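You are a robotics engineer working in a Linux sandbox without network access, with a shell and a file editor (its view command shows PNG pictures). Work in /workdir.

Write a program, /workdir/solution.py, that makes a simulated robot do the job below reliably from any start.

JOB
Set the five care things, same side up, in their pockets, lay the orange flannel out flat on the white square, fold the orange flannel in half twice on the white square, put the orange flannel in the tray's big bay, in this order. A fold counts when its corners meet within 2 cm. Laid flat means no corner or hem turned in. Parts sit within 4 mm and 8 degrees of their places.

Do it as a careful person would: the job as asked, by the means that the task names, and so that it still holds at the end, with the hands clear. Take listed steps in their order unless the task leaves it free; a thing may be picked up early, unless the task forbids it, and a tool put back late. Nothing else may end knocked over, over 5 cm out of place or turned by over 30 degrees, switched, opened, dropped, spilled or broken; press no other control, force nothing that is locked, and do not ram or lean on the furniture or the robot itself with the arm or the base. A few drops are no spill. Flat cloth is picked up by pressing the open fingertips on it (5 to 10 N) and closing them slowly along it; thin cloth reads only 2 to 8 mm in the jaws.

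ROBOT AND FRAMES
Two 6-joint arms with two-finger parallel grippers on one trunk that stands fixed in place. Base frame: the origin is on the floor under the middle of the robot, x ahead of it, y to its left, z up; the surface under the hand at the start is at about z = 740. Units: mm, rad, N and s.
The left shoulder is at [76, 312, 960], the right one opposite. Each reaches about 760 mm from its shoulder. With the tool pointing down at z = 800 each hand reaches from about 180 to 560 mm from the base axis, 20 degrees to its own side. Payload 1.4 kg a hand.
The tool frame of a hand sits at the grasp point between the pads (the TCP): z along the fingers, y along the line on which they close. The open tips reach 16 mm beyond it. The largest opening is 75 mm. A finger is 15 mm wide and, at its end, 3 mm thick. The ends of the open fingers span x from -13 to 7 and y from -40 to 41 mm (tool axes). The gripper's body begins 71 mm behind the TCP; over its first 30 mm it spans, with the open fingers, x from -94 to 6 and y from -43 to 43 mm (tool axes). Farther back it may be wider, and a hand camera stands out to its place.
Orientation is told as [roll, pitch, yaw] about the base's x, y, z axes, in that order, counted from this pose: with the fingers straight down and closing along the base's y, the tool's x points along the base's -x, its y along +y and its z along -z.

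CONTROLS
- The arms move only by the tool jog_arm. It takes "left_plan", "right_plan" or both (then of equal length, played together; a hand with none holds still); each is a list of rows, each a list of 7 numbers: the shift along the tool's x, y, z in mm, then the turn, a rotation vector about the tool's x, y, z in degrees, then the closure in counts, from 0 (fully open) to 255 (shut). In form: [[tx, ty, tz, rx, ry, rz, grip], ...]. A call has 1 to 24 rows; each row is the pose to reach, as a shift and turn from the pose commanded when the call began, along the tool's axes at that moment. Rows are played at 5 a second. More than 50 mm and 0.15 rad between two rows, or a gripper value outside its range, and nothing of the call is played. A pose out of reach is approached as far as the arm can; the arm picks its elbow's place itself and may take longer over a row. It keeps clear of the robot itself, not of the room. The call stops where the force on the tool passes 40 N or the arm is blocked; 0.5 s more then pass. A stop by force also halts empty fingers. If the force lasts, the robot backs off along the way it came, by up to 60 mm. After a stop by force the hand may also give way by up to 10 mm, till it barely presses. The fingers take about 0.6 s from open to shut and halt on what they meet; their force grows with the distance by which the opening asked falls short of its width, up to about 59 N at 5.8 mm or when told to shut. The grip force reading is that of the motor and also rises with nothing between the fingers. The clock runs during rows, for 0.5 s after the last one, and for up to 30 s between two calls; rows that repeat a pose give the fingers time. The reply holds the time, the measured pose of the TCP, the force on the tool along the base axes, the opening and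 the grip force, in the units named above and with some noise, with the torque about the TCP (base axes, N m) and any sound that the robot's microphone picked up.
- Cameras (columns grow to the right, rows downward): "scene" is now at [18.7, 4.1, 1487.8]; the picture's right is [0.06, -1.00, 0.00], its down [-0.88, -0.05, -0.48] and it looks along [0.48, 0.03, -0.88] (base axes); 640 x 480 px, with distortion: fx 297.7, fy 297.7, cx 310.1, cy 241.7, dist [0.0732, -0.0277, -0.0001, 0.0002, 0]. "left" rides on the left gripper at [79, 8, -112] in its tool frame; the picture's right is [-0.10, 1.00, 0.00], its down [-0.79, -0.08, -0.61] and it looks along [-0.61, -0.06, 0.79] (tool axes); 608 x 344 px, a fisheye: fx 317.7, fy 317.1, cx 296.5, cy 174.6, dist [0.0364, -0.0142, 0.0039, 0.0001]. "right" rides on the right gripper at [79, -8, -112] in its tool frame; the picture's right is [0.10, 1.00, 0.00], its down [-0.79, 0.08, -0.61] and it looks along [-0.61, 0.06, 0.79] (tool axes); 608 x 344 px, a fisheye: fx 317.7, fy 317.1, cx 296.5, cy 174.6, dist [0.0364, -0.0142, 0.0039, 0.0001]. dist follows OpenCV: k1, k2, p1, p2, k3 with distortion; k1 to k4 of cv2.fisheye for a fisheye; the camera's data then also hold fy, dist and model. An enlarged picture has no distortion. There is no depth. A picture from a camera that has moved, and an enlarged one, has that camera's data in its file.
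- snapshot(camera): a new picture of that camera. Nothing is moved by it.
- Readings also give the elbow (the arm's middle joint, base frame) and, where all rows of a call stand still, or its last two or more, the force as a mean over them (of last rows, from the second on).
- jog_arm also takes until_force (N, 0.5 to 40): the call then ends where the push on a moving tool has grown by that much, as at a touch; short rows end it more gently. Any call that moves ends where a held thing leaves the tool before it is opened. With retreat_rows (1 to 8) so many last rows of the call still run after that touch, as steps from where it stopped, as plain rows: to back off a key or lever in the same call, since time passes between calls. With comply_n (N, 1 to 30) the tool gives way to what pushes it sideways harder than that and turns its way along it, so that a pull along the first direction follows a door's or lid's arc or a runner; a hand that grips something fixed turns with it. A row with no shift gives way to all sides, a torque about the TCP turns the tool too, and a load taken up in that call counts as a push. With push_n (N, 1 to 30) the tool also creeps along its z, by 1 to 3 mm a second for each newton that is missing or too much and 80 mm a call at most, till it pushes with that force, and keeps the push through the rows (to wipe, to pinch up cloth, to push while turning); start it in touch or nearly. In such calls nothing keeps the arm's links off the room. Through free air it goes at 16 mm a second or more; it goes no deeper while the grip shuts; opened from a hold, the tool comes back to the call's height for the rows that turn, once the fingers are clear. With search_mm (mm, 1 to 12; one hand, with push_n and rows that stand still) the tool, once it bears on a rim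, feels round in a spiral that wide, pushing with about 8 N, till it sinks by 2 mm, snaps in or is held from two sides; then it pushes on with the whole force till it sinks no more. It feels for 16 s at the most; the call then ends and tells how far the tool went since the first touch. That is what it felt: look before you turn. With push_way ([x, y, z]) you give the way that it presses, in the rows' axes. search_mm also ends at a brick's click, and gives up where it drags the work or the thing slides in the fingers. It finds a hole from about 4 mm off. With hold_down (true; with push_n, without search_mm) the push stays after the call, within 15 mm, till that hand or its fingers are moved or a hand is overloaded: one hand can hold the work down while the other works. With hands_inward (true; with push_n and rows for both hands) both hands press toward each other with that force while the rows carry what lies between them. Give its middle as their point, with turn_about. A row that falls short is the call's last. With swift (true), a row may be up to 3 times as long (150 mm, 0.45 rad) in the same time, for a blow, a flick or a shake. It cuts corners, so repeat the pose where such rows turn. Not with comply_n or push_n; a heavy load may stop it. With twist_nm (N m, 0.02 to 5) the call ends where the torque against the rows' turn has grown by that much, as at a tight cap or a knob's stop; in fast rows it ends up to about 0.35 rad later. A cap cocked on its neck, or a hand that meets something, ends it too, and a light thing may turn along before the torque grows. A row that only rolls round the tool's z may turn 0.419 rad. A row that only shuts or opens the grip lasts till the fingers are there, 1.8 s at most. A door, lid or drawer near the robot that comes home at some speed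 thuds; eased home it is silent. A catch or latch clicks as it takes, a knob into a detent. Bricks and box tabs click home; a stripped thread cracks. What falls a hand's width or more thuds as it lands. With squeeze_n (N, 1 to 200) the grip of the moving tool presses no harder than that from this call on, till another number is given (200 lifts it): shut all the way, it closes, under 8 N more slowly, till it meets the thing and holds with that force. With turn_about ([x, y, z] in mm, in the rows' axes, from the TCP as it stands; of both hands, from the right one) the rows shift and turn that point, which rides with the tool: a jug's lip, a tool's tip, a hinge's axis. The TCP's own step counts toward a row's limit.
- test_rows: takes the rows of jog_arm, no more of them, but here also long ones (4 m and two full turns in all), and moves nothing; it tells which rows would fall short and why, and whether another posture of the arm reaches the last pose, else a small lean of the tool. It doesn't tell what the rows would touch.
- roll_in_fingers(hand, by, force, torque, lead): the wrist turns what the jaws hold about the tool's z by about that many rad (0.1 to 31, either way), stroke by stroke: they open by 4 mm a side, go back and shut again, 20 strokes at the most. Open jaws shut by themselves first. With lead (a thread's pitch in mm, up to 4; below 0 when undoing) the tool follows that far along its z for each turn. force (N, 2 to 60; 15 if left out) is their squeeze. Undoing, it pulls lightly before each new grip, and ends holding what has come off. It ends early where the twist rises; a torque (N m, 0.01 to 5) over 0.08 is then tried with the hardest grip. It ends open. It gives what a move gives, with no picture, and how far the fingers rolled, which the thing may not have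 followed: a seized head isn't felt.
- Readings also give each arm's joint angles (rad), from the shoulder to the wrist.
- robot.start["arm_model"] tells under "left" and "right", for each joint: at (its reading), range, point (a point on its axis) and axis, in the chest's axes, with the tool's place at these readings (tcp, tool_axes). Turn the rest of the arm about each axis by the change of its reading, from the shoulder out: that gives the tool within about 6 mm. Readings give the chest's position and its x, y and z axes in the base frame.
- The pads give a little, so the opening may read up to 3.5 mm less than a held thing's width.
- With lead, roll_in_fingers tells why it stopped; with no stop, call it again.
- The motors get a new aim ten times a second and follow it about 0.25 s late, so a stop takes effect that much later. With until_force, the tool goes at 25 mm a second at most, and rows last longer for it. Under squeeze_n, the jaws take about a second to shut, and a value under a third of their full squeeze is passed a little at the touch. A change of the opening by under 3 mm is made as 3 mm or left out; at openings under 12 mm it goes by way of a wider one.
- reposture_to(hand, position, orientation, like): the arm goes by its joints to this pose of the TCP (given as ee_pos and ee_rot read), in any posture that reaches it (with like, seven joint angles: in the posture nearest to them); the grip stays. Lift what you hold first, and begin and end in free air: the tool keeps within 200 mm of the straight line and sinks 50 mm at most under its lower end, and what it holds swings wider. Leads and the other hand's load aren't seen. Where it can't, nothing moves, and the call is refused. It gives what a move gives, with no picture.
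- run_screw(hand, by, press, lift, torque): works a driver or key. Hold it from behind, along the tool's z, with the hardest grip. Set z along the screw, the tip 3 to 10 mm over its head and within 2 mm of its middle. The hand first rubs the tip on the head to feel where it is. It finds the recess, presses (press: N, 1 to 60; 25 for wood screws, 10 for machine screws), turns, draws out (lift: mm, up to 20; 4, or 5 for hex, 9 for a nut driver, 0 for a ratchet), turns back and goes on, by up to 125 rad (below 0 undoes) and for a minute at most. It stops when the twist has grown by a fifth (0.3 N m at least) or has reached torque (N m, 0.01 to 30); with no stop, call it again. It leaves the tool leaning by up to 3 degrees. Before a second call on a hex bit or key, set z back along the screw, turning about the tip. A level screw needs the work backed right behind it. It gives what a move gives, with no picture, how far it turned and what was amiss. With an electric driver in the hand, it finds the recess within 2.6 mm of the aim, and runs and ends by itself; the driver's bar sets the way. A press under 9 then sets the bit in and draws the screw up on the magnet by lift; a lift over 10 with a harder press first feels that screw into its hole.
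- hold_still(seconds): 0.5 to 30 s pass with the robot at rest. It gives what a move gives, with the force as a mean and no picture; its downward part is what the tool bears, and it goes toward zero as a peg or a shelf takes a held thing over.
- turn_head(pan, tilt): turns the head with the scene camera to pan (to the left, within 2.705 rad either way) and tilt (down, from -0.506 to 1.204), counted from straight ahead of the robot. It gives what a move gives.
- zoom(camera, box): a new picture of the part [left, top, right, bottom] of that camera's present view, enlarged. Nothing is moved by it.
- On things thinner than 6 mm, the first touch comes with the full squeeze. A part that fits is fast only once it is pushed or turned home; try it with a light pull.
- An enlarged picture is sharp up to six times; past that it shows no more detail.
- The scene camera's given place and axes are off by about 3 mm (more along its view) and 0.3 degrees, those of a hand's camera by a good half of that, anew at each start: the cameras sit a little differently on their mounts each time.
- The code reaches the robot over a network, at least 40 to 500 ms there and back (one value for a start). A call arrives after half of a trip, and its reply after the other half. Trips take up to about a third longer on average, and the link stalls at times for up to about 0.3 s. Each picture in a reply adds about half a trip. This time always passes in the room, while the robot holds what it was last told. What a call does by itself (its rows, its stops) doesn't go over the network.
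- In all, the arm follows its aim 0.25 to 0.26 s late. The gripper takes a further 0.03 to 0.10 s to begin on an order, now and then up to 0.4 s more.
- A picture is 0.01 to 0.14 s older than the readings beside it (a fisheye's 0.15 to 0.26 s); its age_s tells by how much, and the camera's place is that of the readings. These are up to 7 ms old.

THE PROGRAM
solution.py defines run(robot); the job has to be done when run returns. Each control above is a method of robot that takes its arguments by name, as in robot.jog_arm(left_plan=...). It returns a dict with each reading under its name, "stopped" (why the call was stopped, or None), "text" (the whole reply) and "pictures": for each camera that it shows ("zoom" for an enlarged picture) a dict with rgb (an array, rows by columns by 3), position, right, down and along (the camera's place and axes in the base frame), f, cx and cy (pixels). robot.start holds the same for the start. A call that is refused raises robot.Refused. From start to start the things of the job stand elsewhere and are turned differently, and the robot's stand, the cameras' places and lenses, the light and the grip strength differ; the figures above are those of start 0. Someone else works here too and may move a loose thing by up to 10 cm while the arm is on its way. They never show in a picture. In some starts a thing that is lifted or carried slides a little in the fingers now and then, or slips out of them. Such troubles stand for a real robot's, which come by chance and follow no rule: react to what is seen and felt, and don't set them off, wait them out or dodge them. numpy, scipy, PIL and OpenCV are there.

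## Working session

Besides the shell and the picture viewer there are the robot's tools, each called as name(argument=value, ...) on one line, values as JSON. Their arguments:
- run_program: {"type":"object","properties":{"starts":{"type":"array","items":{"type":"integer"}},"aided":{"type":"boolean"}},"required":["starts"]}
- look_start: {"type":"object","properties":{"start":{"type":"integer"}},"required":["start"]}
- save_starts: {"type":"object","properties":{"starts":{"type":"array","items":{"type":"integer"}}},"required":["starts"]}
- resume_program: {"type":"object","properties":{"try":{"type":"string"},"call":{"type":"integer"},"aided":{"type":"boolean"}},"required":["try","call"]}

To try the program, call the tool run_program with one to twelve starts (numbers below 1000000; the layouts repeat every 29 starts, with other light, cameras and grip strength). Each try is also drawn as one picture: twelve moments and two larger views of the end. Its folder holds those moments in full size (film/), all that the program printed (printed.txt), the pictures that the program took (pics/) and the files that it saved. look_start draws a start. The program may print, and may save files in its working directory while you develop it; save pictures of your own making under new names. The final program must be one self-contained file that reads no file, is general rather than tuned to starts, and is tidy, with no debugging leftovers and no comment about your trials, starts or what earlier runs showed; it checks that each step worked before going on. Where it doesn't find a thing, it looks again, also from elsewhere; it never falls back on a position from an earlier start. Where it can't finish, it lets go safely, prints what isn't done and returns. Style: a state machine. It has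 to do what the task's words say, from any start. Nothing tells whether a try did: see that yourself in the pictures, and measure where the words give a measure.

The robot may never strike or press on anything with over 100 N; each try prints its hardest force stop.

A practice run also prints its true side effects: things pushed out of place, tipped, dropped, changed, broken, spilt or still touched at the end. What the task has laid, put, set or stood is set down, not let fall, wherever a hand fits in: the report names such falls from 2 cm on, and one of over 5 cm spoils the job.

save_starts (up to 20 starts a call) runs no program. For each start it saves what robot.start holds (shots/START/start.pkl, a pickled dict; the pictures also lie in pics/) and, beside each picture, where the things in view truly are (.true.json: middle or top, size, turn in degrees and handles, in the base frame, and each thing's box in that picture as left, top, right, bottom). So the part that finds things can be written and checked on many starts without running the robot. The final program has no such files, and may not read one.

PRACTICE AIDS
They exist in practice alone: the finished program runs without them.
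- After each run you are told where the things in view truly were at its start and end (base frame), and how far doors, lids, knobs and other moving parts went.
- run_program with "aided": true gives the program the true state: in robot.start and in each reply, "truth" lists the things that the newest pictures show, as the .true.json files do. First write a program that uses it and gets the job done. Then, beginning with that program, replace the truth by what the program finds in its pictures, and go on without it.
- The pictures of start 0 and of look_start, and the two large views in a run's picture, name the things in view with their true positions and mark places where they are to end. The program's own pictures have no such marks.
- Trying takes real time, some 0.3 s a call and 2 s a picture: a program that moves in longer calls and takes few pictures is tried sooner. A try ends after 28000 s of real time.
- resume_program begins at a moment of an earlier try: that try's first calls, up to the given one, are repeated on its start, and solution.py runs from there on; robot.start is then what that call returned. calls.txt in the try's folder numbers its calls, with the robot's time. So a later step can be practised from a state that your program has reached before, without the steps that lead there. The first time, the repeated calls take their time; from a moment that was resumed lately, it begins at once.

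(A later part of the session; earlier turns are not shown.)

```bash
cd /workdir && ls src dev && wc -l src/*.py dev/*.py && cat src/a_geom.py src/b_kin.py
```

```text
dev:
cal.pkl
data.py
dry.py
e10.py
e11.py
e12.py
e2.py
e3.py
e4.py
e5.py
e6.py
e7.py
e8.py
e9.py
exp_head.py
fake.py
handfit.py
log0.py
logger.py
mk.sh
multi.py
n.sh
nt.sh
old_kin.py
plan_all.py
shape.py
show.py
t1.py
t10.py
t2.py
t3.py
t4.py
t5.py
t6.py
t7.py
t8.py
t9.py
things.py
trace.py
util.py

src:
a_geom.py
b_kin.py
c_edges.py
d_shapes.py
e_arm.py
f_scene.py
g_plan.py
h_survey.py
i_hands.py
j_porter.py
   116 src/a_geom.py
    79 src/b_kin.py
   174 src/c_edges.py
   117 src/d_shapes.py
   255 src/e_arm.py
   176 src/f_scene.py
   320 src/g_plan.py
   114 src/h_survey.py
    98 src/i_hands.py
   182 src/j_porter.py
    40 dev/data.py
    26 dev/dry.py
     7 dev/e10.py
     4 dev/e11.py
    22 dev/e12.py
    20 dev/e2.py
    19 dev/e3.py
    27 dev/e4.py
    21 dev/e5.py
    20 dev/e6.py
    12 dev/e7.py
    12 dev/e8.py
    12 dev/e9.py
    25 dev/exp_head.py
     2 dev/fake.py
    20 dev/handfit.py
    37 dev/log0.py
   557 dev/logger.py
    18 dev/multi.py
    63 dev/old_kin.py
    22 dev/plan_all.py
    19 dev/shape.py
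    15 dev/show.py
     7 dev/t1.py
    22 dev/t10.py
    21 dev/t2.py
    17 dev/t3.py
    40 dev/t4.py
    47 dev/t5.py
    17 dev/t6.py
    30 dev/t7.py
     3 dev/t8.py
     9 dev/t9.py
    27 dev/things.py
    11 dev/trace.py
    20 dev/util.py
  2922 total
import math
import time

import cv2
import numpy as np
from scipy import ndimage
from scipy.optimize import least_squares
from scipy.spatial.transform import Rotation

TABLE = 740.0
UP = np.array([0.0, 0.0, 1.0])
TOOL_DOWN = np.diag([-1.0, 1.0, -1.0])


def unit(v):
    v = np.asarray(v, float)
    return v / max(np.linalg.norm(v), 1e-9)


def rot(vector):
    return cv2.Rodrigues(np.asarray(vector, float))[0]


def rotvec(matrix):
    return Rotation.from_matrix(matrix).as_rotvec()


def rot_z(angle):
    c, s = math.cos(angle), math.sin(angle)
    return np.array([[c, -s, 0.0], [s, c, 0.0], [0.0, 0.0, 1.0]])


def pose(R, p):
    T = np.eye(4)
    T[:3, :3], T[:3, 3] = R, p
    return T


def inverse(T):
    return pose(T[:3, :3].T, -T[:3, :3].T @ T[:3, 3])


def apply(T, points):
    return np.asarray(points, float) @ T[:3, :3].T + T[:3, 3]


def shifted(T, shift):
    return pose(T[:3, :3], T[:3, 3] + shift)


def between(a, b, share):
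    return pose(a[:3, :3] @ rot(share * rotvec(a[:3, :3].T @ b[:3, :3])), a[:3, 3] + share * (b[:3, 3] - a[:3, 3]))


def wrap(angle, period=2 * math.pi):
    return (angle + period / 2) % period - period / 2


class View:
    """A picture with its camera: T takes camera axes (right, down, along) to the base frame."""

    def __init__(self, picture, T=None):
        self.picture = picture
        self.rgb = np.ascontiguousarray(picture["rgb"])
        self.f = np.array([picture["f"], picture.get("fy", picture["f"])], float)
        self.c = np.array([picture["cx"], picture["cy"]], float)
        self.model = picture.get("model")
        self.dist = np.asarray(picture.get("dist", []), float)
        if T is None:
            u, _, vt = np.linalg.svd(np.array([picture["right"], picture["down"], picture["along"]], float).T)
            T = pose(u @ vt, picture["position"])
        self.T = T

    def project(self, points, T=None):
        T = self.T if T is None else T
        q = (np.asarray(points, float) - T[:3, 3]) @ T[:3, :3]
        if self.model == "fisheye":
            r = np.maximum(np.hypot(q[..., 0], q[..., 1]), 1e-9)
            a = np.minimum(np.arctan2(r, q[..., 2]), 1.6)
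            k, s = self.dist, a * a
            n = q[..., :2] * (a * (1 + s * (k[0] + s * (k[1] + s * (k[2] + s * k[3])))) / r)[..., None]
        else:
            n = q[..., :2] / np.maximum(q[..., 2:], 1e-3)
            if self.model == "radial":
                k, s = self.dist, np.minimum((n * n).sum(-1), 2.2)
                x, y = n[..., 0], n[..., 1]
                g = 1 + s * (k[0] + s * (k[1] + s * k[4]))
                n = np.stack([x * g + 2 * k[2] * x * y + k[3] * (s + 2 * x * x),
                              y * g + k[2] * (s + 2 * y * y) + 2 * k[3] * x * y], -1)
        return n * self.f + self.c

    def rays(self, pixels):
        n = (np.asarray(pixels, float) - self.c) / self.f
        r = np.maximum(np.linalg.norm(n, axis=-1), 1e-9)
        k, a = self.dist, r.copy()
        if self.model == "fisheye":
            for _ in range(8):
                s = a * a
                a = r / (1 + s * (k[0] + s * (k[1] + s * (k[2] + s * k[3]))))
            d = np.concatenate([n * (np.sin(a) / r)[..., None], np.cos(a)[..., None]], -1)
        else:
            if self.model == "radial":
                for _ in range(8):
                    s = a * a
                    a = r / (1 + s * (k[0] + s * (k[1] + s * k[4])))
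            d = np.concatenate([n * (a / r)[..., None], np.ones_like(r)[..., None]], -1)
        return d @ self.T[:3, :3].T

    def on_plane(self, pixels, z):
        d = self.rays(pixels)
        return self.T[:3, 3] + d * ((z - self.T[2, 3]) / np.minimum(d[..., 2:], -1e-6))

    def inside(self, pixels, margin=2):
        h, w = self.rgb.shape[:2]
        return ((pixels[..., 0] >= margin) & (pixels[..., 0] <= w - 1 - margin)
                & (pixels[..., 1] >= margin) & (pixels[..., 1] <= h - 1 - margin))
class Kinematics:
    """One arm's chain of six turning joints, in the base frame."""

    def __init__(self, start, side):
        model = start["arm_model"][side]
        self.used = [i for i, axis in enumerate(model["axis"]) if np.linalg.norm(axis) > 0.5]
        u, _, vt = np.linalg.svd(np.array(start["chest axes"], float).T)
        chest = pose(u @ vt, start["chest position"])
        self.at = np.array(model["at"])[self.used]
        self.range = np.array(model["range"])[self.used]
        self.points = apply(chest, np.array(model["point"])[self.used])
        self.axes = np.array([unit(a) for a in np.array(model["axis"])[self.used]]) @ chest[:3, :3].T
        u, _, vt = np.linalg.svd(np.array(model["tool_axes"], float).T)
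        self.home = chest @ pose(u @ vt, model["tcp"])
        self.foot = self.points[0, :2]
        self.wrist = self.points[4] + self.axes[4] * ((self.points[5] - self.points[4]) @ self.axes[4])
        self.wrist_sense = np.sign(self.axes[1] @ np.cross(self.axes[4], self.axes[5]))

    def chain(self, q):
        """The tool's pose, and each joint's point and axis, at the joint angles q."""
        T, points, axes = np.eye(4), [], []
        for angle, point, axis in zip(q - self.at, self.points, self.axes):
            points.append(apply(T, point))
            axes.append(T[:3, :3] @ axis)
            R = rot(axis * angle)
            T = T @ pose(R, point - R @ point)
        return T @ self.home, np.array(points), np.array(axes)

    def forward(self, q):
        return self.chain(q)[0]

    def jacobian(self, q):
        T, points, axes = self.chain(q)
        return T, np.hstack([np.cross(axes, T[:3, 3] - points), axes]).T

    def solve(self, goal, excess=0.0):
        """The joint angles that reach the pose with the elbow up, or None. The second to fourth
        joints are parallel, and the last two meet in the wrist."""
        (a1, n, a3, a4, a5, a6), (p1, p2, p3, p4) = self.axes, self.points[:4]
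        move = goal @ inverse(self.home)
        wrist = apply(move, self.wrist)
        d1 = angle_about(a1, self.wrist - p1, wrist - p1)
        back = rot(-a1 * d1)
        R, wrist = back @ move[:3, :3], p1 + back @ (wrist - p1)
        d5 = (math.asin(np.clip(n @ R @ a6, -1, 1)) - math.asin(n @ a6)) * self.wrist_sense
        R5 = rot(a5 * d5)
        pitch = angle_about(n, R5 @ a6, R @ a6)
        Rn = rot(n * pitch)
        d6 = angle_about(a6, a5, R5.T @ Rn.T @ R @ a5)
        span = wrist - Rn @ (self.wrist - p4) - p2
        upper, fore = p3 - p2, p4 - p3
        cosine = (span @ span - upper @ upper - fore @ fore) / (2 * math.sqrt((upper @ upper) * (fore @ fore)))
        if abs(cosine) > 1:
            return None
        bend = math.acos(cosine) - angle_about(n, upper, fore)
        d2 = angle_about(n, upper + rot(n * bend) @ fore, span)
        q = self.at + [d1, d2, bend * (n @ a3), (pitch - d2 - bend) * (n @ a4), d5, d6]
        middle = self.range.mean(1)
        q = middle + wrap(q - middle)
        return q if self.within(q, -excess) else None

    def within(self, q, margin):
        return (q > self.range[:, 0] + margin).all() and (q < self.range[:, 1] - margin).all()


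def angle_about(axis, a, b):
    """The turn about the axis that takes a toward b."""
    cross = (a[1] * b[2] - a[2] * b[1], a[2] * b[0] - a[0] * b[2], a[0] * b[1] - a[1] * b[0])
    return math.atan2(axis @ cross, a @ b - (a @ axis) * (b @ axis))


def reading_pose(reply, side):
    R = Rotation.from_euler("xyz", reply[side + "_ee_rot"]).as_matrix() @ TOOL_DOWN
    return pose(R, reply[side + "_ee_pos"])


def tool_axes(yaw, tilt=0.0, lean=0.0):
    """Fingers down, turned by yaw, then pointed forward by tilt and to the left by lean."""
    return rot_z(yaw) @ rot([lean, 0, 0]) @ rot([0, -tilt, 0]) @ TOOL_DOWN
```

```bash
cd /workdir && cat src/g_plan.py
```

```text
PAD = np.array([1.5, 0.0, 9.0])
PLATFORM_EDGE, PLATFORM_TOP = 160.0, 895.0
HAND_BODY = np.array([[x, y, z] for x in (-94, -40, 13) for y in (-60, -30, 0, 30, 60) for z in (-68, -100)]
                     + [[x, y, z] for x in (60, 102) for y in (-28, 0, 28) for z in (-95, -135)]
                     + [[x, y, z] for x in (-85, -5) for y in (-40, 40) for z in (-130, -170)], float)
FINGER_SKIN = np.array([[x, y, z] for z, back, thick in ((16, -2, 3), (8, -8, 4), (0, -14, 5), (-12, -22, 9),
                                                        (-25, -31, 14), (-45, -46, 20))
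                        for x in (6.5, (6.5 + back) / 2, back) for y in (0, thick)], float)


def hand_points(opening):
    finger = FINGER_SKIN + [0, opening / 2, 0]
    return np.vstack([finger, finger * [1, -1, 1], HAND_BODY])


class Thing:
    """One care thing: its kind, its pose, the pocket that it sits in, if any, and whether it was well seen."""

    def __init__(self, kind, T, pocket=None, sure=False):
        self.kind, self.T, self.pocket, self.sure = kind, T, pocket, sure

    def covers(self, point, margin=0.0):
        return plan_distance(apply(inverse(self.T), point), self.kind.size, self.kind.corner) < margin


class Table:
    """What is known to lie on the table."""

    def __init__(self, tray, square):
        self.tray, self.square, self.things = tray, square, []
        self.cloth = None

    def pocket_pose(self, pocket):
        return self.tray @ pose(np.eye(3), [*pocket, POCKET_FLOOR])

    def free_pockets(self, kind):
        return [p for p in kind.pockets if all(thing.pocket != p for thing in self.things)]

    def on_tray(self, point):
        return plan_distance(apply(inverse(self.tray), point), TRAY_SIZE, 8) < 0

    def solids(self, points, skip):
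        """For each solid on the table but the skipped ones: how far the points are beside it, and its top."""
        blocks = [(thing.T, thing.kind.size, thing.kind.corner) for thing in self.things if thing not in skip]
        for T, size, corner in blocks + ([] if self.cloth is None or "cloth" in skip else [(*self.cloth, 0.0)]):
            yield plan_distance((points - T[:3, 3]) @ rot_z(yaw_of(T)), size, corner), T[2, 3] + size[2]
        if "tray" not in skip:
            local = apply(inverse(self.tray), points)
            outside = plan_distance(local, TRAY_SIZE, 8)
            yield np.maximum(outside, -plan_distance(local - BAY_CENTRE, BAY_SIZE, 0)), TABLE + TRAY_TOP
            yield outside, TABLE + BAY_FLOOR
        yield points[..., 0] - PLATFORM_EDGE, PLATFORM_TOP

    def clearance(self, points, *skip):
        """How far the nearest of the points is from the table and all solids."""
        gaps = [np.maximum(beside, points[:, 2] - top).min() for beside, top in self.solids(points, skip)]
        return min(points[:, 2].min() - TABLE, *gaps)

    def room(self, points, *skip):
        """How far the nearest of the points is, sideways, from all solids."""
        return min(beside.min() for beside, _ in self.solids(points, skip))

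    def lifts(self, points, margin, *skip):
        """By how much each set of points has to be raised to clear everything by the margin."""
        lifts = [np.where(beside < margin + 4, top - points[..., 2], -np.inf).max(-1)
                 for beside, top in self.solids(points, skip)]
        return np.max(lifts + [TABLE - points[..., 2].min(-1)], 0) + margin


class Grasp:
    """A way to hold a thing: the jaws close across one of its two level axes and are tilted about it."""

    TILTS = (0.0, 0.12, -0.12, 0.24, -0.24, 0.36, -0.36, 0.46, 0.54, 0.62, 0.7, 0.77, 0.84)
    SPARE_TO_TAKE, SPARE_TO_LEAVE, BACK = 21.0, 9.0, 45.0

    def __init__(self, kind, across, tilt, height=None, turns=(0.0, math.pi)):
        self.kind, self.across, self.tilt, self.turns = kind, across, tilt, np.array(turns)
        self.width, self.height = kind.size[across], height or kind.grip
        self.key = (id(kind), across, tilt, self.height, turns)

    @classmethod
    def pairs(cls, kind, after):
        """The grasps to take a thing with, each with the same hold as it is when the thing is left.
        One that lies on its side is set upright by tilting the jaws through a right angle."""
        if after is not kind:
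            return [(cls(kind, 0, sense * tilt, turns=(turn,)), cls(after, kind.across, sense * (tilt - math.pi / 2), after.height / 2))
                    for sense, turn in ((1, math.pi), (-1, 0.0)) for tilt in (0.72, 0.785, 0.85)]
        sides = (0, 1) if kind is ERASER else (0,)
        return [(grasp, grasp) for grasp in (cls(kind, across, tilt) for tilt in cls.TILTS for across in sides)]

    def headings(self, arm, T):
        if self.kind.round:
            return arm.bearing(T[:3, 3]) + np.radians([0, 20, -20, 45, -45, 70, -70, 90, -90])
        return yaw_of(T) + (1 - self.across) * math.pi / 2 + self.turns

    def tool(self, T, heading, back=0.0, rise=0.0):
        R = tool_axes(heading, self.tilt)
        return pose(R, apply(T, [0, 0, self.height]) + UP * rise - R @ (PAD + [0, 0, back]))

    def cost(self, table, arm, thing, T, heading, leaving):
        """How awkward it is to take or leave the thing at the pose T; None if it can't be done."""
        tool, on_tray = self.tool(T, heading), table.on_tray(T[:3, 3])
        q = arm.easy_joints(tool, 0.75 if on_tray and leaving else 0.55)
        away = self.tool(T, heading, self.BACK, 10)
        if q is None or any(arm.easy_joints(goal, 0.5) is None for goal in (away, shifted(tool, UP * 45))):
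            return None
        points = hand_points(self.width + (self.SPARE_TO_LEAVE if leaving else self.SPARE_TO_TAKE))
        gap = min(table.clearance(apply(goal, points), thing) for goal in (shifted(tool, UP * 9 * on_tray), away))
        if gap < 3:
            return None
        roll = wrap(heading - arm.bearing(T[:3, 3]))
        return 0.15 * roll ** 2 + (8 if on_tray else 3) * max(0, 1.15 - q[2]) ** 2 + (max(0, 12 - gap) / 7) ** 2


class Leg:
    """One arm takes a thing and leaves it: in a pocket, or on the table for the next leg."""

    def __init__(self, cost, arm, thing, grasps, headings, goal, pocket):
        self.cost, self.arm, self.thing, self.grasps = cost, arm, thing, grasps
        self.headings, self.goal, self.pocket = headings, goal, pocket


class Drag:
    """Fingertips press on a thing or on the tray, and draw it along the table."""

    def __init__(self, arm, tool, shift, opening, thing=None):
        self.arm, self.tool, self.shift, self.opening, self.thing = arm, tool, shift, opening, thing


class Planner:
    """Finds the easiest ways to get things into their pockets."""

    RELAY_COST, AWKWARD = 1.0, 2.6

    def __init__(self, table, arms):
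        self.table, self.arms, self.known = table, arms, {}

    def berth(self, arm, thing, grasp, T, leaving):
        """The cost and the hand's heading of the best way to take or leave a thing at the pose, or None."""
        key = (arm.side, id(thing), grasp.key, T.tobytes(), leaving)
            near = np.linalg.norm(T[:2, 3] - arm.kin.foot) < 545 + 230 * abs(grasp.tilt)
            options = [(grasp.cost(self.table, arm, thing, T, heading, leaving), heading)
                       for heading in (grasp.headings(arm, T) if near else [])]
            self.known[key] = min((option for option in options if option[0] is not None), default=None)

    def ease(self, thing, T, leaving):
        """The least cost of taking or leaving a thing at a pose."""
        options = [(self.berth(arm, thing, grasp, T, leaving), grasp)
                   for arm in self.arms for grasp, _ in Grasp.pairs(thing.kind, thing.kind)]
        return min((berth[0] + 4 * grasp.tilt ** 2 for berth, grasp in options if berth), default=math.inf)

    def leg(self, thing, start, goal, after, pocket=None):
        best = None
        for arm in self.arms:
            for grasps in Grasp.pairs(thing.kind, after):
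                cost = 0.2 * grasps[0].across + grasps[0].tilt ** 2 * (4 if pocket else 1.5)
                take = (best is None or cost < best.cost) and self.berth(arm, thing, grasps[0], start, False)
                leave = take and self.berth(arm, thing, grasps[1], goal, True)
                if leave and (best is None or cost + take[0] + leave[0] < best.cost):
                    best = Leg(cost + take[0] + leave[0], arm, thing, grasps, (take[1], leave[1]), goal, pocket)
        return best

    def nearest_arm(self, T):
        return min(self.arms, key=lambda arm: np.linalg.norm(T[:2, 3] - arm.kin.foot))

    def free_poses(self, thing, kind, arms, turns):
        """Free places on the table that suit the arms, the handiest first."""
        places = []
        for x, y, z in ground_grid((250, -480), (620, 481), TABLE, 30.0).reshape(-1, 3):
            strain = sum((max(0, abs(np.linalg.norm([x, y] - arm.kin.foot) - 390) - 60) / 100) ** 2 for arm in arms)
            bearing = np.mean([arm.bearing((x, y)) for arm in arms])
            for rank, turn in enumerate(turns if strain < 6 else ()):
                T = flat_pose(x, y, bearing + math.pi / 2 + turn)
                room = self.table.room(apply(T, kind.hull), thing)
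                if room > 18:
                    detour = np.linalg.norm(T[:2, 3] - thing.T[:2, 3]) / 2000
                    places.append((strain + (max(0, 55 - room) / 30) ** 2 + 0.05 * rank + detour, len(places), T))
        places = [T for _, _, T in sorted(places)]
        return places[:4] + places[4:60:5] + places[60:300:21]

    def two_legs(self, thing, places, after, goal, goal_kind, pocket):
        firsts = []
        for T in places:
            first = self.leg(thing, thing.T, T, after)
            second = first and self.leg(thing, T, T if goal is None else goal, goal_kind, pocket)
            if second:
                first.cost += second.cost + self.RELAY_COST
                firsts.append(first)
                if len(firsts) == 3:
                    break
        return firsts

    def to_pocket(self, thing):
        """The first leg of the easiest way into a free pocket, with the cost of the whole way; or None."""
        legs, kind = [], thing.kind
        for pocket in self.table.free_pockets(kind):
            goal = self.table.pocket_pose(pocket)
            direct = self.leg(thing, thing.T, goal, kind, pocket)
            legs += [direct] if direct else []
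            least = self.ease(thing, goal, True) + self.RELAY_COST
            if least < min((leg.cost for leg in legs), default=math.inf):
                arms = [self.nearest_arm(thing.T), self.nearest_arm(goal)]
                places = self.free_poses(thing, kind, arms, (0.0,) if kind.round else (0.0, 0.5, -0.5))
                legs += self.two_legs(thing, places, kind, goal, kind, pocket)
        return min(legs, key=lambda leg: leg.cost, default=None)

    def set_upright(self, thing):
        """The leg that rights a thing that lies on its side, or that turns it so that it can be righted."""
        kind, arms = thing.kind, [self.nearest_arm(thing.T)]
        quarter = math.pi / 2
        for T in self.free_poses(thing, kind.upright, arms, (0.0,) if kind.upright.round else (0.0, quarter)):
            leg = self.leg(thing, thing.T, T, kind.upright)
            if leg:
                return leg
        places = self.free_poses(thing, kind, arms, (0.0, quarter, -quarter))
        return min(self.two_legs(thing, places, kind, None, kind.upright, None), key=lambda leg: leg.cost, default=None)

    def drag(self, point, shift, opening, thing=None):
        """The plainest way to press at the point and draw it along, or None."""
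        postures = sorted([(0.0, a, 0.0) for a in np.arange(0, 0.85, 0.12)]
                          + [(s * math.pi / 2, 0.0, -s * a) for s in (1, -1) for a in np.arange(0, 1.15, 0.14) if opening < 20],
                          key=lambda p: abs(p[0]) / 2 + p[1] + abs(p[2]))
        skip = (thing,) if thing else ()
        for roll, tilt, lean in postures:
            for arm in self.arms:
                R = tool_axes(arm.bearing(point) + roll, tilt, lean)
                tool = pose(R, point - R @ TIP)
                if all(arm.easy_joints(shifted(tool, move), 0.42) is not None for move in (0, UP * 20, shift, shift + UP * 30)):
                    points = apply(tool, hand_points(opening)) + UP * 6
                    sweep = np.vstack([points + shift * s for s in np.linspace(0, 1, 5 if thing else 1)])
                    if self.table.clearance(sweep, *skip) > 2:
                        return Drag(arm, tool, shift, opening, thing)
        return None

    def draw_nearer(self, thing):
        """A drag that brings a thing to where it is easier to take, or None."""
        options = []
        for arm in self.arms:
            for turn in np.radians([0, 25, -25, 50, -50, 75, -75]):
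                way = -rot_z(arm.bearing(thing.T[:3, 3]) + turn)[:, 0]
                for length in range(15, 181, 15):
                    T = shifted(thing.T, way * length)
                    if self.table.room(apply(T, thing.kind.hull), thing) < min(12, length / 4):
                        break
                    if length % 45 == 0:
                        options.append((min(self.ease(thing, T, False), 9) + length / 120 + np.linalg.norm(T[:2, 3] - arm.kin.foot) / 500,
                                        len(options), way * length))
        for _, _, shift in sorted(options)[:6]:
            ahead = unit(shift) * (-9 if thing.kind is JAR else 0)
            drag = self.drag(apply(thing.T, [0, 0, thing.kind.height]) + ahead, shift, 4.0, thing)
            if drag:
                return drag
        return None

    def tray_can_go(self, shift):
        outline = apply(self.table.tray, box_edges(0, 0, 0, *TRAY_SIZE, 0, step=12).points)
        seated = [thing for thing in self.table.things if self.table.on_tray(thing.T[:3, 3])]
        at_first = self.table.room(outline, "tray", *seated)
        sweep = np.vstack([outline + shift * s for s in np.linspace(0.2, 1, 9)])
        return self.table.room(sweep, "tray", *seated) > min(10, at_first - 1)

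    def tray_drag(self, shift):
        if self.tray_can_go(shift):
            for x in (-8, -30, -60):
                drag = self.drag(apply(self.table.tray, [x, 0, BAY_FLOOR]), shift, 60.0)
                if drag:
                    return drag
        return None

    def with_tray_moved(self, shift):
        table = Table(shifted(self.table.tray, shift), self.table.square)
        table.cloth = self.table.cloth
        table.things = [Thing(t.kind, shifted(t.T, shift), t.pocket) if t.pocket else t for t in self.table.things]
        return Planner(table, self.arms)

    def draw_tray(self, thing):
        """The shortest drag of the tray that makes one of the thing's pockets easy to reach, or None."""
        for length in (35, 70, 105, 140, 175, 210):
            for pocket in self.table.free_pockets(thing.kind):
                goal = self.table.pocket_pose(pocket)
                for turn in np.radians([0, 20, -20, 40, -40]):
                    shift = -rot_z(self.nearest_arm(goal).bearing(goal[:3, 3]) + turn)[:, 0] * length
                    if self.tray_can_go(shift):
                        ease = self.with_tray_moved(shift).ease(thing, shifted(goal, shift), True)
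                        drag = ease < self.AWKWARD - 0.7 and self.tray_drag(shift)
                        if drag:
                            return drag
        return None

    def next_step(self, things):
        """A leg or a drag that brings one of the things on, the earlier ones first; or None."""
        awkward = []
        for thing in things:
            takeable = self.ease(thing, thing.T, False) < math.inf
            if takeable and thing.kind.upright is not thing.kind:
                step = self.set_upright(thing)
            elif not takeable:
                step = self.draw_nearer(thing)
            elif min(self.ease(thing, self.table.pocket_pose(p), True) for p in self.table.free_pockets(thing.kind)) > self.AWKWARD:
                step = self.draw_tray(thing)
                awkward.append(thing)
            else:
                step = self.to_pocket(thing)
            if step:
                return step
        steps = (self.to_pocket(thing) or self.out_of_the_way(thing) for thing in awkward)
        return next((step for step in steps if step), None)

    def out_of_the_way(self, thing):
        """A leg that clears the table between the tray and the robot of a thing whose pocket is out of reach."""
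        def in_the_way(T):
            return abs(T[1, 3] - self.table.tray[1, 3]) < 270
        if in_the_way(thing.T):
            for T in self.free_poses(thing, thing.kind, self.arms, (0.0,)):
                leg = not in_the_way(T) and self.leg(thing, thing.T, T, thing.kind)
                if leg:
                    return leg
        return None
```

```bash
cd /workdir && cat src/j_porter.py dev/things.py dev/log0.py
```

```text
class Porter:
    """Carries out one leg: takes a thing, carries it and leaves it."""

    SQUEEZE = 18

    def __init__(self, hands, leg):
        self.hands, self.table, self.leg = hands, hands.table, leg
        self.arm, self.thing, self.kind, self.grasp = leg.arm, leg.thing, leg.thing.kind, leg.grasp
        self.hold = None

    def others(self):
        return [thing for thing in self.table.things if thing is not self.thing]

    def spot(self, expected, search):
        """The thing's pose as the hand's camera sees it, or None."""
        view, base = self.arm.picture(), expected[2, 3] - TABLE
        guesses = [expected]
        if search:
            guesses = likely_places(view, self.kind, expected[:2, 3] - 150, expected[:2, 3] + 150, 2, base) + guesses
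        lean = 0.15 if base > 8 else 0.012
        fits = [fit_thing(view, self.kind, guess, (6, 6, 3, lean, lean, 0.15)) for guess in guesses]
        fits = [(T, match) for T, match in fits
                if all(np.linalg.norm(T[:2, 3] - other.T[:2, 3]) > 25 for other in self.others())]
        T, match = max(fits, key=lambda fit: fit[1], default=(None, 0))
        note('spot', self.kind.name, T is not None and (T[:3, 3] - expected[:3, 3]).round(1), match)  #D
        return T if match > 0.45 else None

    def take_heading(self, T):
        return self.leg.take + (0 if self.kind.round else wrap(yaw_of(T) - yaw_of(self.thing.T), math.pi))

    def take(self):
        """Close the jaws on the thing. False if it has to be planned anew."""
        arm, grasp, T = self.arm, self.grasp, self.thing.T
        arm.grip = counts(grasp.width + grasp.SPARE_TO_TAKE)
        away = grasp.tool(T, self.leg.take, grasp.BACK, 10)
        self.hands.travel({arm: away})
        arm.settle(away, grasp.tool(T, self.leg.take), 4.0, 1)
        seen = self.spot(T, True)
        if seen is None:
            raise Trouble(f"the {self.kind.name} is not where it was")
        off, turn = offset_from(seen, T, self.kind)
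        if off > 14 or turn > 0.2:
            self.thing.T = flat_pose(*seen[:2, 3], yaw_of(seen), T[2, 3])
            return False
        heading = self.take_heading(seen)
        near, tool = grasp.tool(seen, heading, grasp.BACK * 0.7, 4), grasp.tool(seen, heading)
        arm.settle(near, tool, 2.0, 3)
        seen = self.spot(seen, False)
        if seen is None or np.linalg.norm(grasp.tool(seen, heading)[:3, 3] - tool[:3, 3]) > 6:
            raise Trouble(f"the {self.kind.name} has moved")
        tool = grasp.tool(seen, heading)
        stopped = arm.glide(near, tool, until_force=14)
        miss = inverse(tool) @ arm.tool
        note('at grasp', miss[:3, 3], stopped)  #D
        if np.linalg.norm(miss[:3, 3]) > 6:
            raise Trouble(f"the fingers did not get round the {self.kind.name}")
        arm.set_opening(0, 3, 5, squeeze_n=self.SQUEEZE)
        note('closed', arm.opening, self.hands.link.last[arm.side + '_grasp_force'])  #D
        self.hold = inverse(arm.tool) @ seen
        self.hold[1, 3] = 0
        if not self.kind.round:
            side = self.hold[:3, self.grasp.across]
            self.hold = nudged(self.hold, [0, 0, 0, *np.cross(side, [0, np.sign(side[1]), 0])], PAD)
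        note('hold', self.hold[:3, 3])  #D
        self.check_grip()
        return True

    def check_grip(self, stopped=None):
        if not -6 < self.arm.opening - self.grasp.width < 3:
            self.hold = None
            raise Trouble(f"the {self.kind.name} is not in the jaws")
        if stopped:
            raise Trouble(stopped)

    def carry(self):
        """Carry the thing, as low as what lies on the way allows, to just over its goal."""
        arm, grasp, goal = self.arm, self.grasp, self.leg.goal
        start, foot = arm.tool, arm.kin.foot
        end = grasp.tool(goal, self.leg.leave)
        ends = np.array([(np.linalg.norm(T[:2, 3] - foot), arm.bearing(T[:3, 3]), wrap(heading - arm.bearing(T[:3, 3])))
                         for T, heading in ((start, self.take_heading(self.thing.T)), (end, self.leg.leave))])
        under = -(start[:3, :3] @ self.hold[:3, 3])[2]
        way = []
        for s in np.linspace(0, 1, 3 + int(np.linalg.norm(end[:3, 3] - start[:3, 3]) / 30 + abs(ends[1, 2] - ends[0, 2]) / 0.2)):
            radius, bearing, roll = ends[0] + s * (ends[1] - ends[0])
            way.append(pose(tool_axes(bearing + roll, grasp.tilt), [*(foot + radius * rot_z(bearing)[:2, 0]), TABLE + under]))
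        points = np.vstack([apply(self.hold, self.kind.hull), hand_points(grasp.width)])
        lifts = [next((h for h in range(20, 90, 4) if self.table.clearance(apply(shifted(T, UP * h), points), self.thing) > 17), 90)
                 for T in way]
        lifts[0], lifts[-1] = max(lifts[0], start[2, 3] - way[0][2, 3] + 15), max(lifts[-1], self.hover() + 10)
        lifts = ndimage.maximum_filter1d(np.array(lifts, float), 5, mode="nearest")
        note('carry', lifts)  #D
        self.check_grip(arm.move(shifted(way[0], UP * lifts[0]), step=15))
        self.check_grip(arm.move(*[shifted(T, UP * h) for T, h in zip(way[1:], lifts[1:])], step=35, rest=3))

    def hover(self):
        return TRAY_TOP + 8 if self.leg.pocket else 14.0

    def look_at_load(self):
        """Measure how the thing sits in the jaws, and where its goal lies as this arm reckons."""
        arm, view = self.arm, self.arm.picture()
        expected = view.tool @ self.hold
        T, match = fit_thing(view, self.kind, expected, (4, 1, 4, 0.02, 0.08, 0.03), axes=view.tool[:3, :3])
        if match < 0.5:
            T, match = self.search_jaws(view, T, match)
        if match > 0.4:
            self.hold = inverse(view.tool) @ self.likeliest(view, T, expected)
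        note('load', match, (inverse(view.tool) @ T)[:3, 3] - self.hold[:3, 3], self.hold[:3, 3], np.degrees(rotvec(T[:3, :3] @ expected[:3, :3].T)))  #D
        self.thing.T, goal = view.tool @ self.hold, self.leg.goal
        if self.leg.pocket:
            camera = self.hands.sight(arm, view)
            if camera is None:
                raise Trouble("the tray is not where it was")
            goal = view.T @ inverse(camera) @ goal
        self.thing.T = view.tool @ self.hold
        turn = wrap(yaw_of(inverse(goal) @ self.thing.T), 2 * math.pi)
        return goal @ pose(rot_z(turn if self.kind.round else turn - wrap(turn, math.pi)), [0, 0, 0])

    def likeliest(self, view, seen, expected):
        """The picture tells the direction to the thing well, but not its distance. Take the distance that
        lets it have slid downward, if at all; and take small turns for noise."""
        middle = [0, 0, self.kind.grip]
        point, ray = apply(seen, middle), unit(apply(seen, middle) - view.T[:3, 3])
        weight = np.array([1, 1, 0.15])
        point = point - ray * (weight * ray @ (point - apply(expected, middle))) / (weight * ray @ ray)
        turned = np.linalg.norm(np.cross(seen[:3, 2], expected[:3, 2])) > 0.06
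        R = seen[:3, :3] if turned else expected[:3, :3]
        return pose(R, point - R @ middle)

    def search_jaws(self, view, T, match):
        for slide in ((0, 0, 8), (8, 0, 0), (-8, 0, 0), (0, 0, 15)):
            for pivot in (0, 0.25, -0.25):
                guess = view.tool @ nudged(self.hold, [*slide, 0, pivot, 0], PAD)
                fit = fit_thing(view, self.kind, guess, (5, 1, 5, 0.02, 0.15, 0.03), axes=view.tool[:3, :3])
                T, match = fit if fit[1] > match else (T, match)
                if match > 0.7:
                    return T, match
        return T, match

    def tool_over(self, goal, height):
        return goal @ pose(np.eye(3), [0, 0, height]) @ inverse(self.hold)

    def aim(self):
        """Bring the thing to rest just over its goal; gives the goal."""
        above = self.hover() - (self.leg.goal[2, 3] - TABLE)
        goal = self.look_at_load()
        for _ in range(4):
            self.arm.settle(self.tool_over(goal, above), self.tool_over(goal, 0), 1.0 if self.leg.pocket else 4.0, 4)
            self.check_grip()
            if not self.leg.pocket:
                break
            goal = self.look_at_load()
            miss = inverse(goal) @ self.thing.T
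            note('aim', miss[:3, 3], np.degrees(rotvec(miss[:3, :3])), 'tray', (inverse(self.leg.goal)[:3, :3] @ goal[:3, :3] @ miss[:3, 3]).round(1), true_miss(self))  #D
            if np.linalg.norm(miss[:2, 3]) + 40 * np.linalg.norm(rotvec(miss[:3, :3])) < 1.8:
                break
        return goal, above

    def depth_left(self, goal):
        return apply(inverse(goal) @ self.arm.tool @ self.hold, [0, 0, 0])[2]

    def lower(self):
        """Set the thing down on its goal; in a pocket, feel for the way in if it bears on the rim."""
        arm = self.arm
        for _ in range(5):
            goal, above = self.aim()
            stopped = arm.glide(self.tool_over(goal, above), self.tool_over(goal, -2 if self.leg.pocket else -7), 4, until_force=7)
            self.check_grip()
            note('lowered', (inverse(goal) @ arm.tool @ self.hold)[:3, 3], stopped, arm.force)  #D
            if not self.leg.pocket or self.depth_left(goal) < 5:
                return
            ray = unit(self.hold[:3, 3] - arm.mount[:3, 3])
            error = np.clip(TRAY_TOP - POCKET_FLOOR - 0.5 - self.depth_left(goal), -4, 4)
            self.hold = shifted(self.hold, ray * error / min(-0.5, arm.tool[2, :3] @ ray))
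            self.check_grip(arm.move(self.tool_over(goal, above + 5), step=10, rest=3))
        raise Trouble(f"the {self.kind.name} does not go into its pocket")

    def let_go(self):
        arm, grasp = self.arm, self.grasp
        self.thing.T, self.thing.pocket, self.hold = self.leg.goal, self.leg.pocket, None
        arm.set_opening(grasp.width + grasp.SPARE_TO_LEAVE, 3, 1)
        arm.move(shifted(arm.tool, UP * 10 - arm.tool[:3, 2] * grasp.BACK), step=12)
def true_things(link):
    r=link.call('snapshot',camera='scene'); return r.get('truth')
@guarded
def run(robot):
    link=Link(robot); head=Head(link); hands=Hands(link,None); hands.park()
    hands.table=table=Table(*head.find_fixtures()); survey=Survey(head,table); survey.all()
    for a in hands.arms: hands.calibrate(a)
    skip=[]
    for turn in range(16):
        pl=Planner(table,hands.arms); leg=None
        for th in sorted(table.things,key=lambda t:KINDS.index(t.kind)):
            if th.pocket: continue
            legs=[l for l in [pl.first_leg(th,k) for k in table.free_pockets(th.kind)] if l]
            if legs: leg=min(legs,key=lambda l:l.cost); break
        if not leg: break
        note('LEG',leg.thing.kind.name,leg.arm.side,leg.grasp.tilt,leg.grasp.across,leg.pocket,leg.goal[:2,3])
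        hands.park(*[a for a in hands.arms if a is not leg.arm])
        p=Porter(hands,leg)
        try:
            if not p.take(): continue
            p.carry(); p.lower(); p.let_go()
            if leg.pocket: hands.park(); survey.all()
        except Trouble as e:
            note('TROUBLE',e,link.last['time_s'])
            if p.hold is not None: return
            hands.park(); survey.all()
    print([(t.kind.name,t.pocket) for t in table.things if not t.pocket],len(table.things))
import pickle, io
LOG=[]; NOTES=[]
_call=Link.call
def _logged(self,name,**k):
    r=_call(self,name,**k)
    rec={a:b for a,b in r.items() if a!='pictures'}
    if r.get('pictures'):
        rec['pictures']={c:{a:b for a,b in p.items() if a!='rgb'} for c,p in r['pictures'].items()}
    LOG.append((name,k,rec))
    return r
Link.call=_logged
def note(*a):
    NOTES.append(f'[{len(LOG)}] '+' '.join(str(np.round(x,2).tolist()) if isinstance(x,(np.ndarray,np.floating,float)) else str(x) for x in a))
def dump(robot,extra=None):
    open('notes.txt','w').write('\n'.join(NOTES)+'\n')
    pickle.dump(({a:b for a,b in robot.start.items() if a!='pictures'},LOG,extra),open('log.pkl','wb'))
def guarded(body):
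    def run(robot):
        try: body(robot)
        except Exception:
            import traceback; note(traceback.format_exc()); print('EXC')
        finally: dump(robot)
    return run
def truth_of(r,name):
    return [t for t in r['truth'] if name in t['name']]
def last_truth():
    for n,k,r in LOG[::-1]:
        if r.get('truth') and r.get('pictures'): return r['truth']
def true_miss(p):
    t=last_truth()
    if not t: return ''
    key=p.kind.name.split()[-1]; tray=[x for x in t if 'care tray' in x['name']]
    c=[x for x in t if key in x['name'] and 'goal' not in x['name']]
    if not c or not tray: return 'no truth'
    T=flat_pose(*tray[0]['centre'][:2],math.radians(tray[0]['yaw']))
    m=min((apply(inverse(T),x['centre'])-[*p.leg.pocket,POCKET_FLOOR+p.kind.height/2] for x in c),key=np.linalg.norm)
    return 'TRUE '+str(m.round(1))
```

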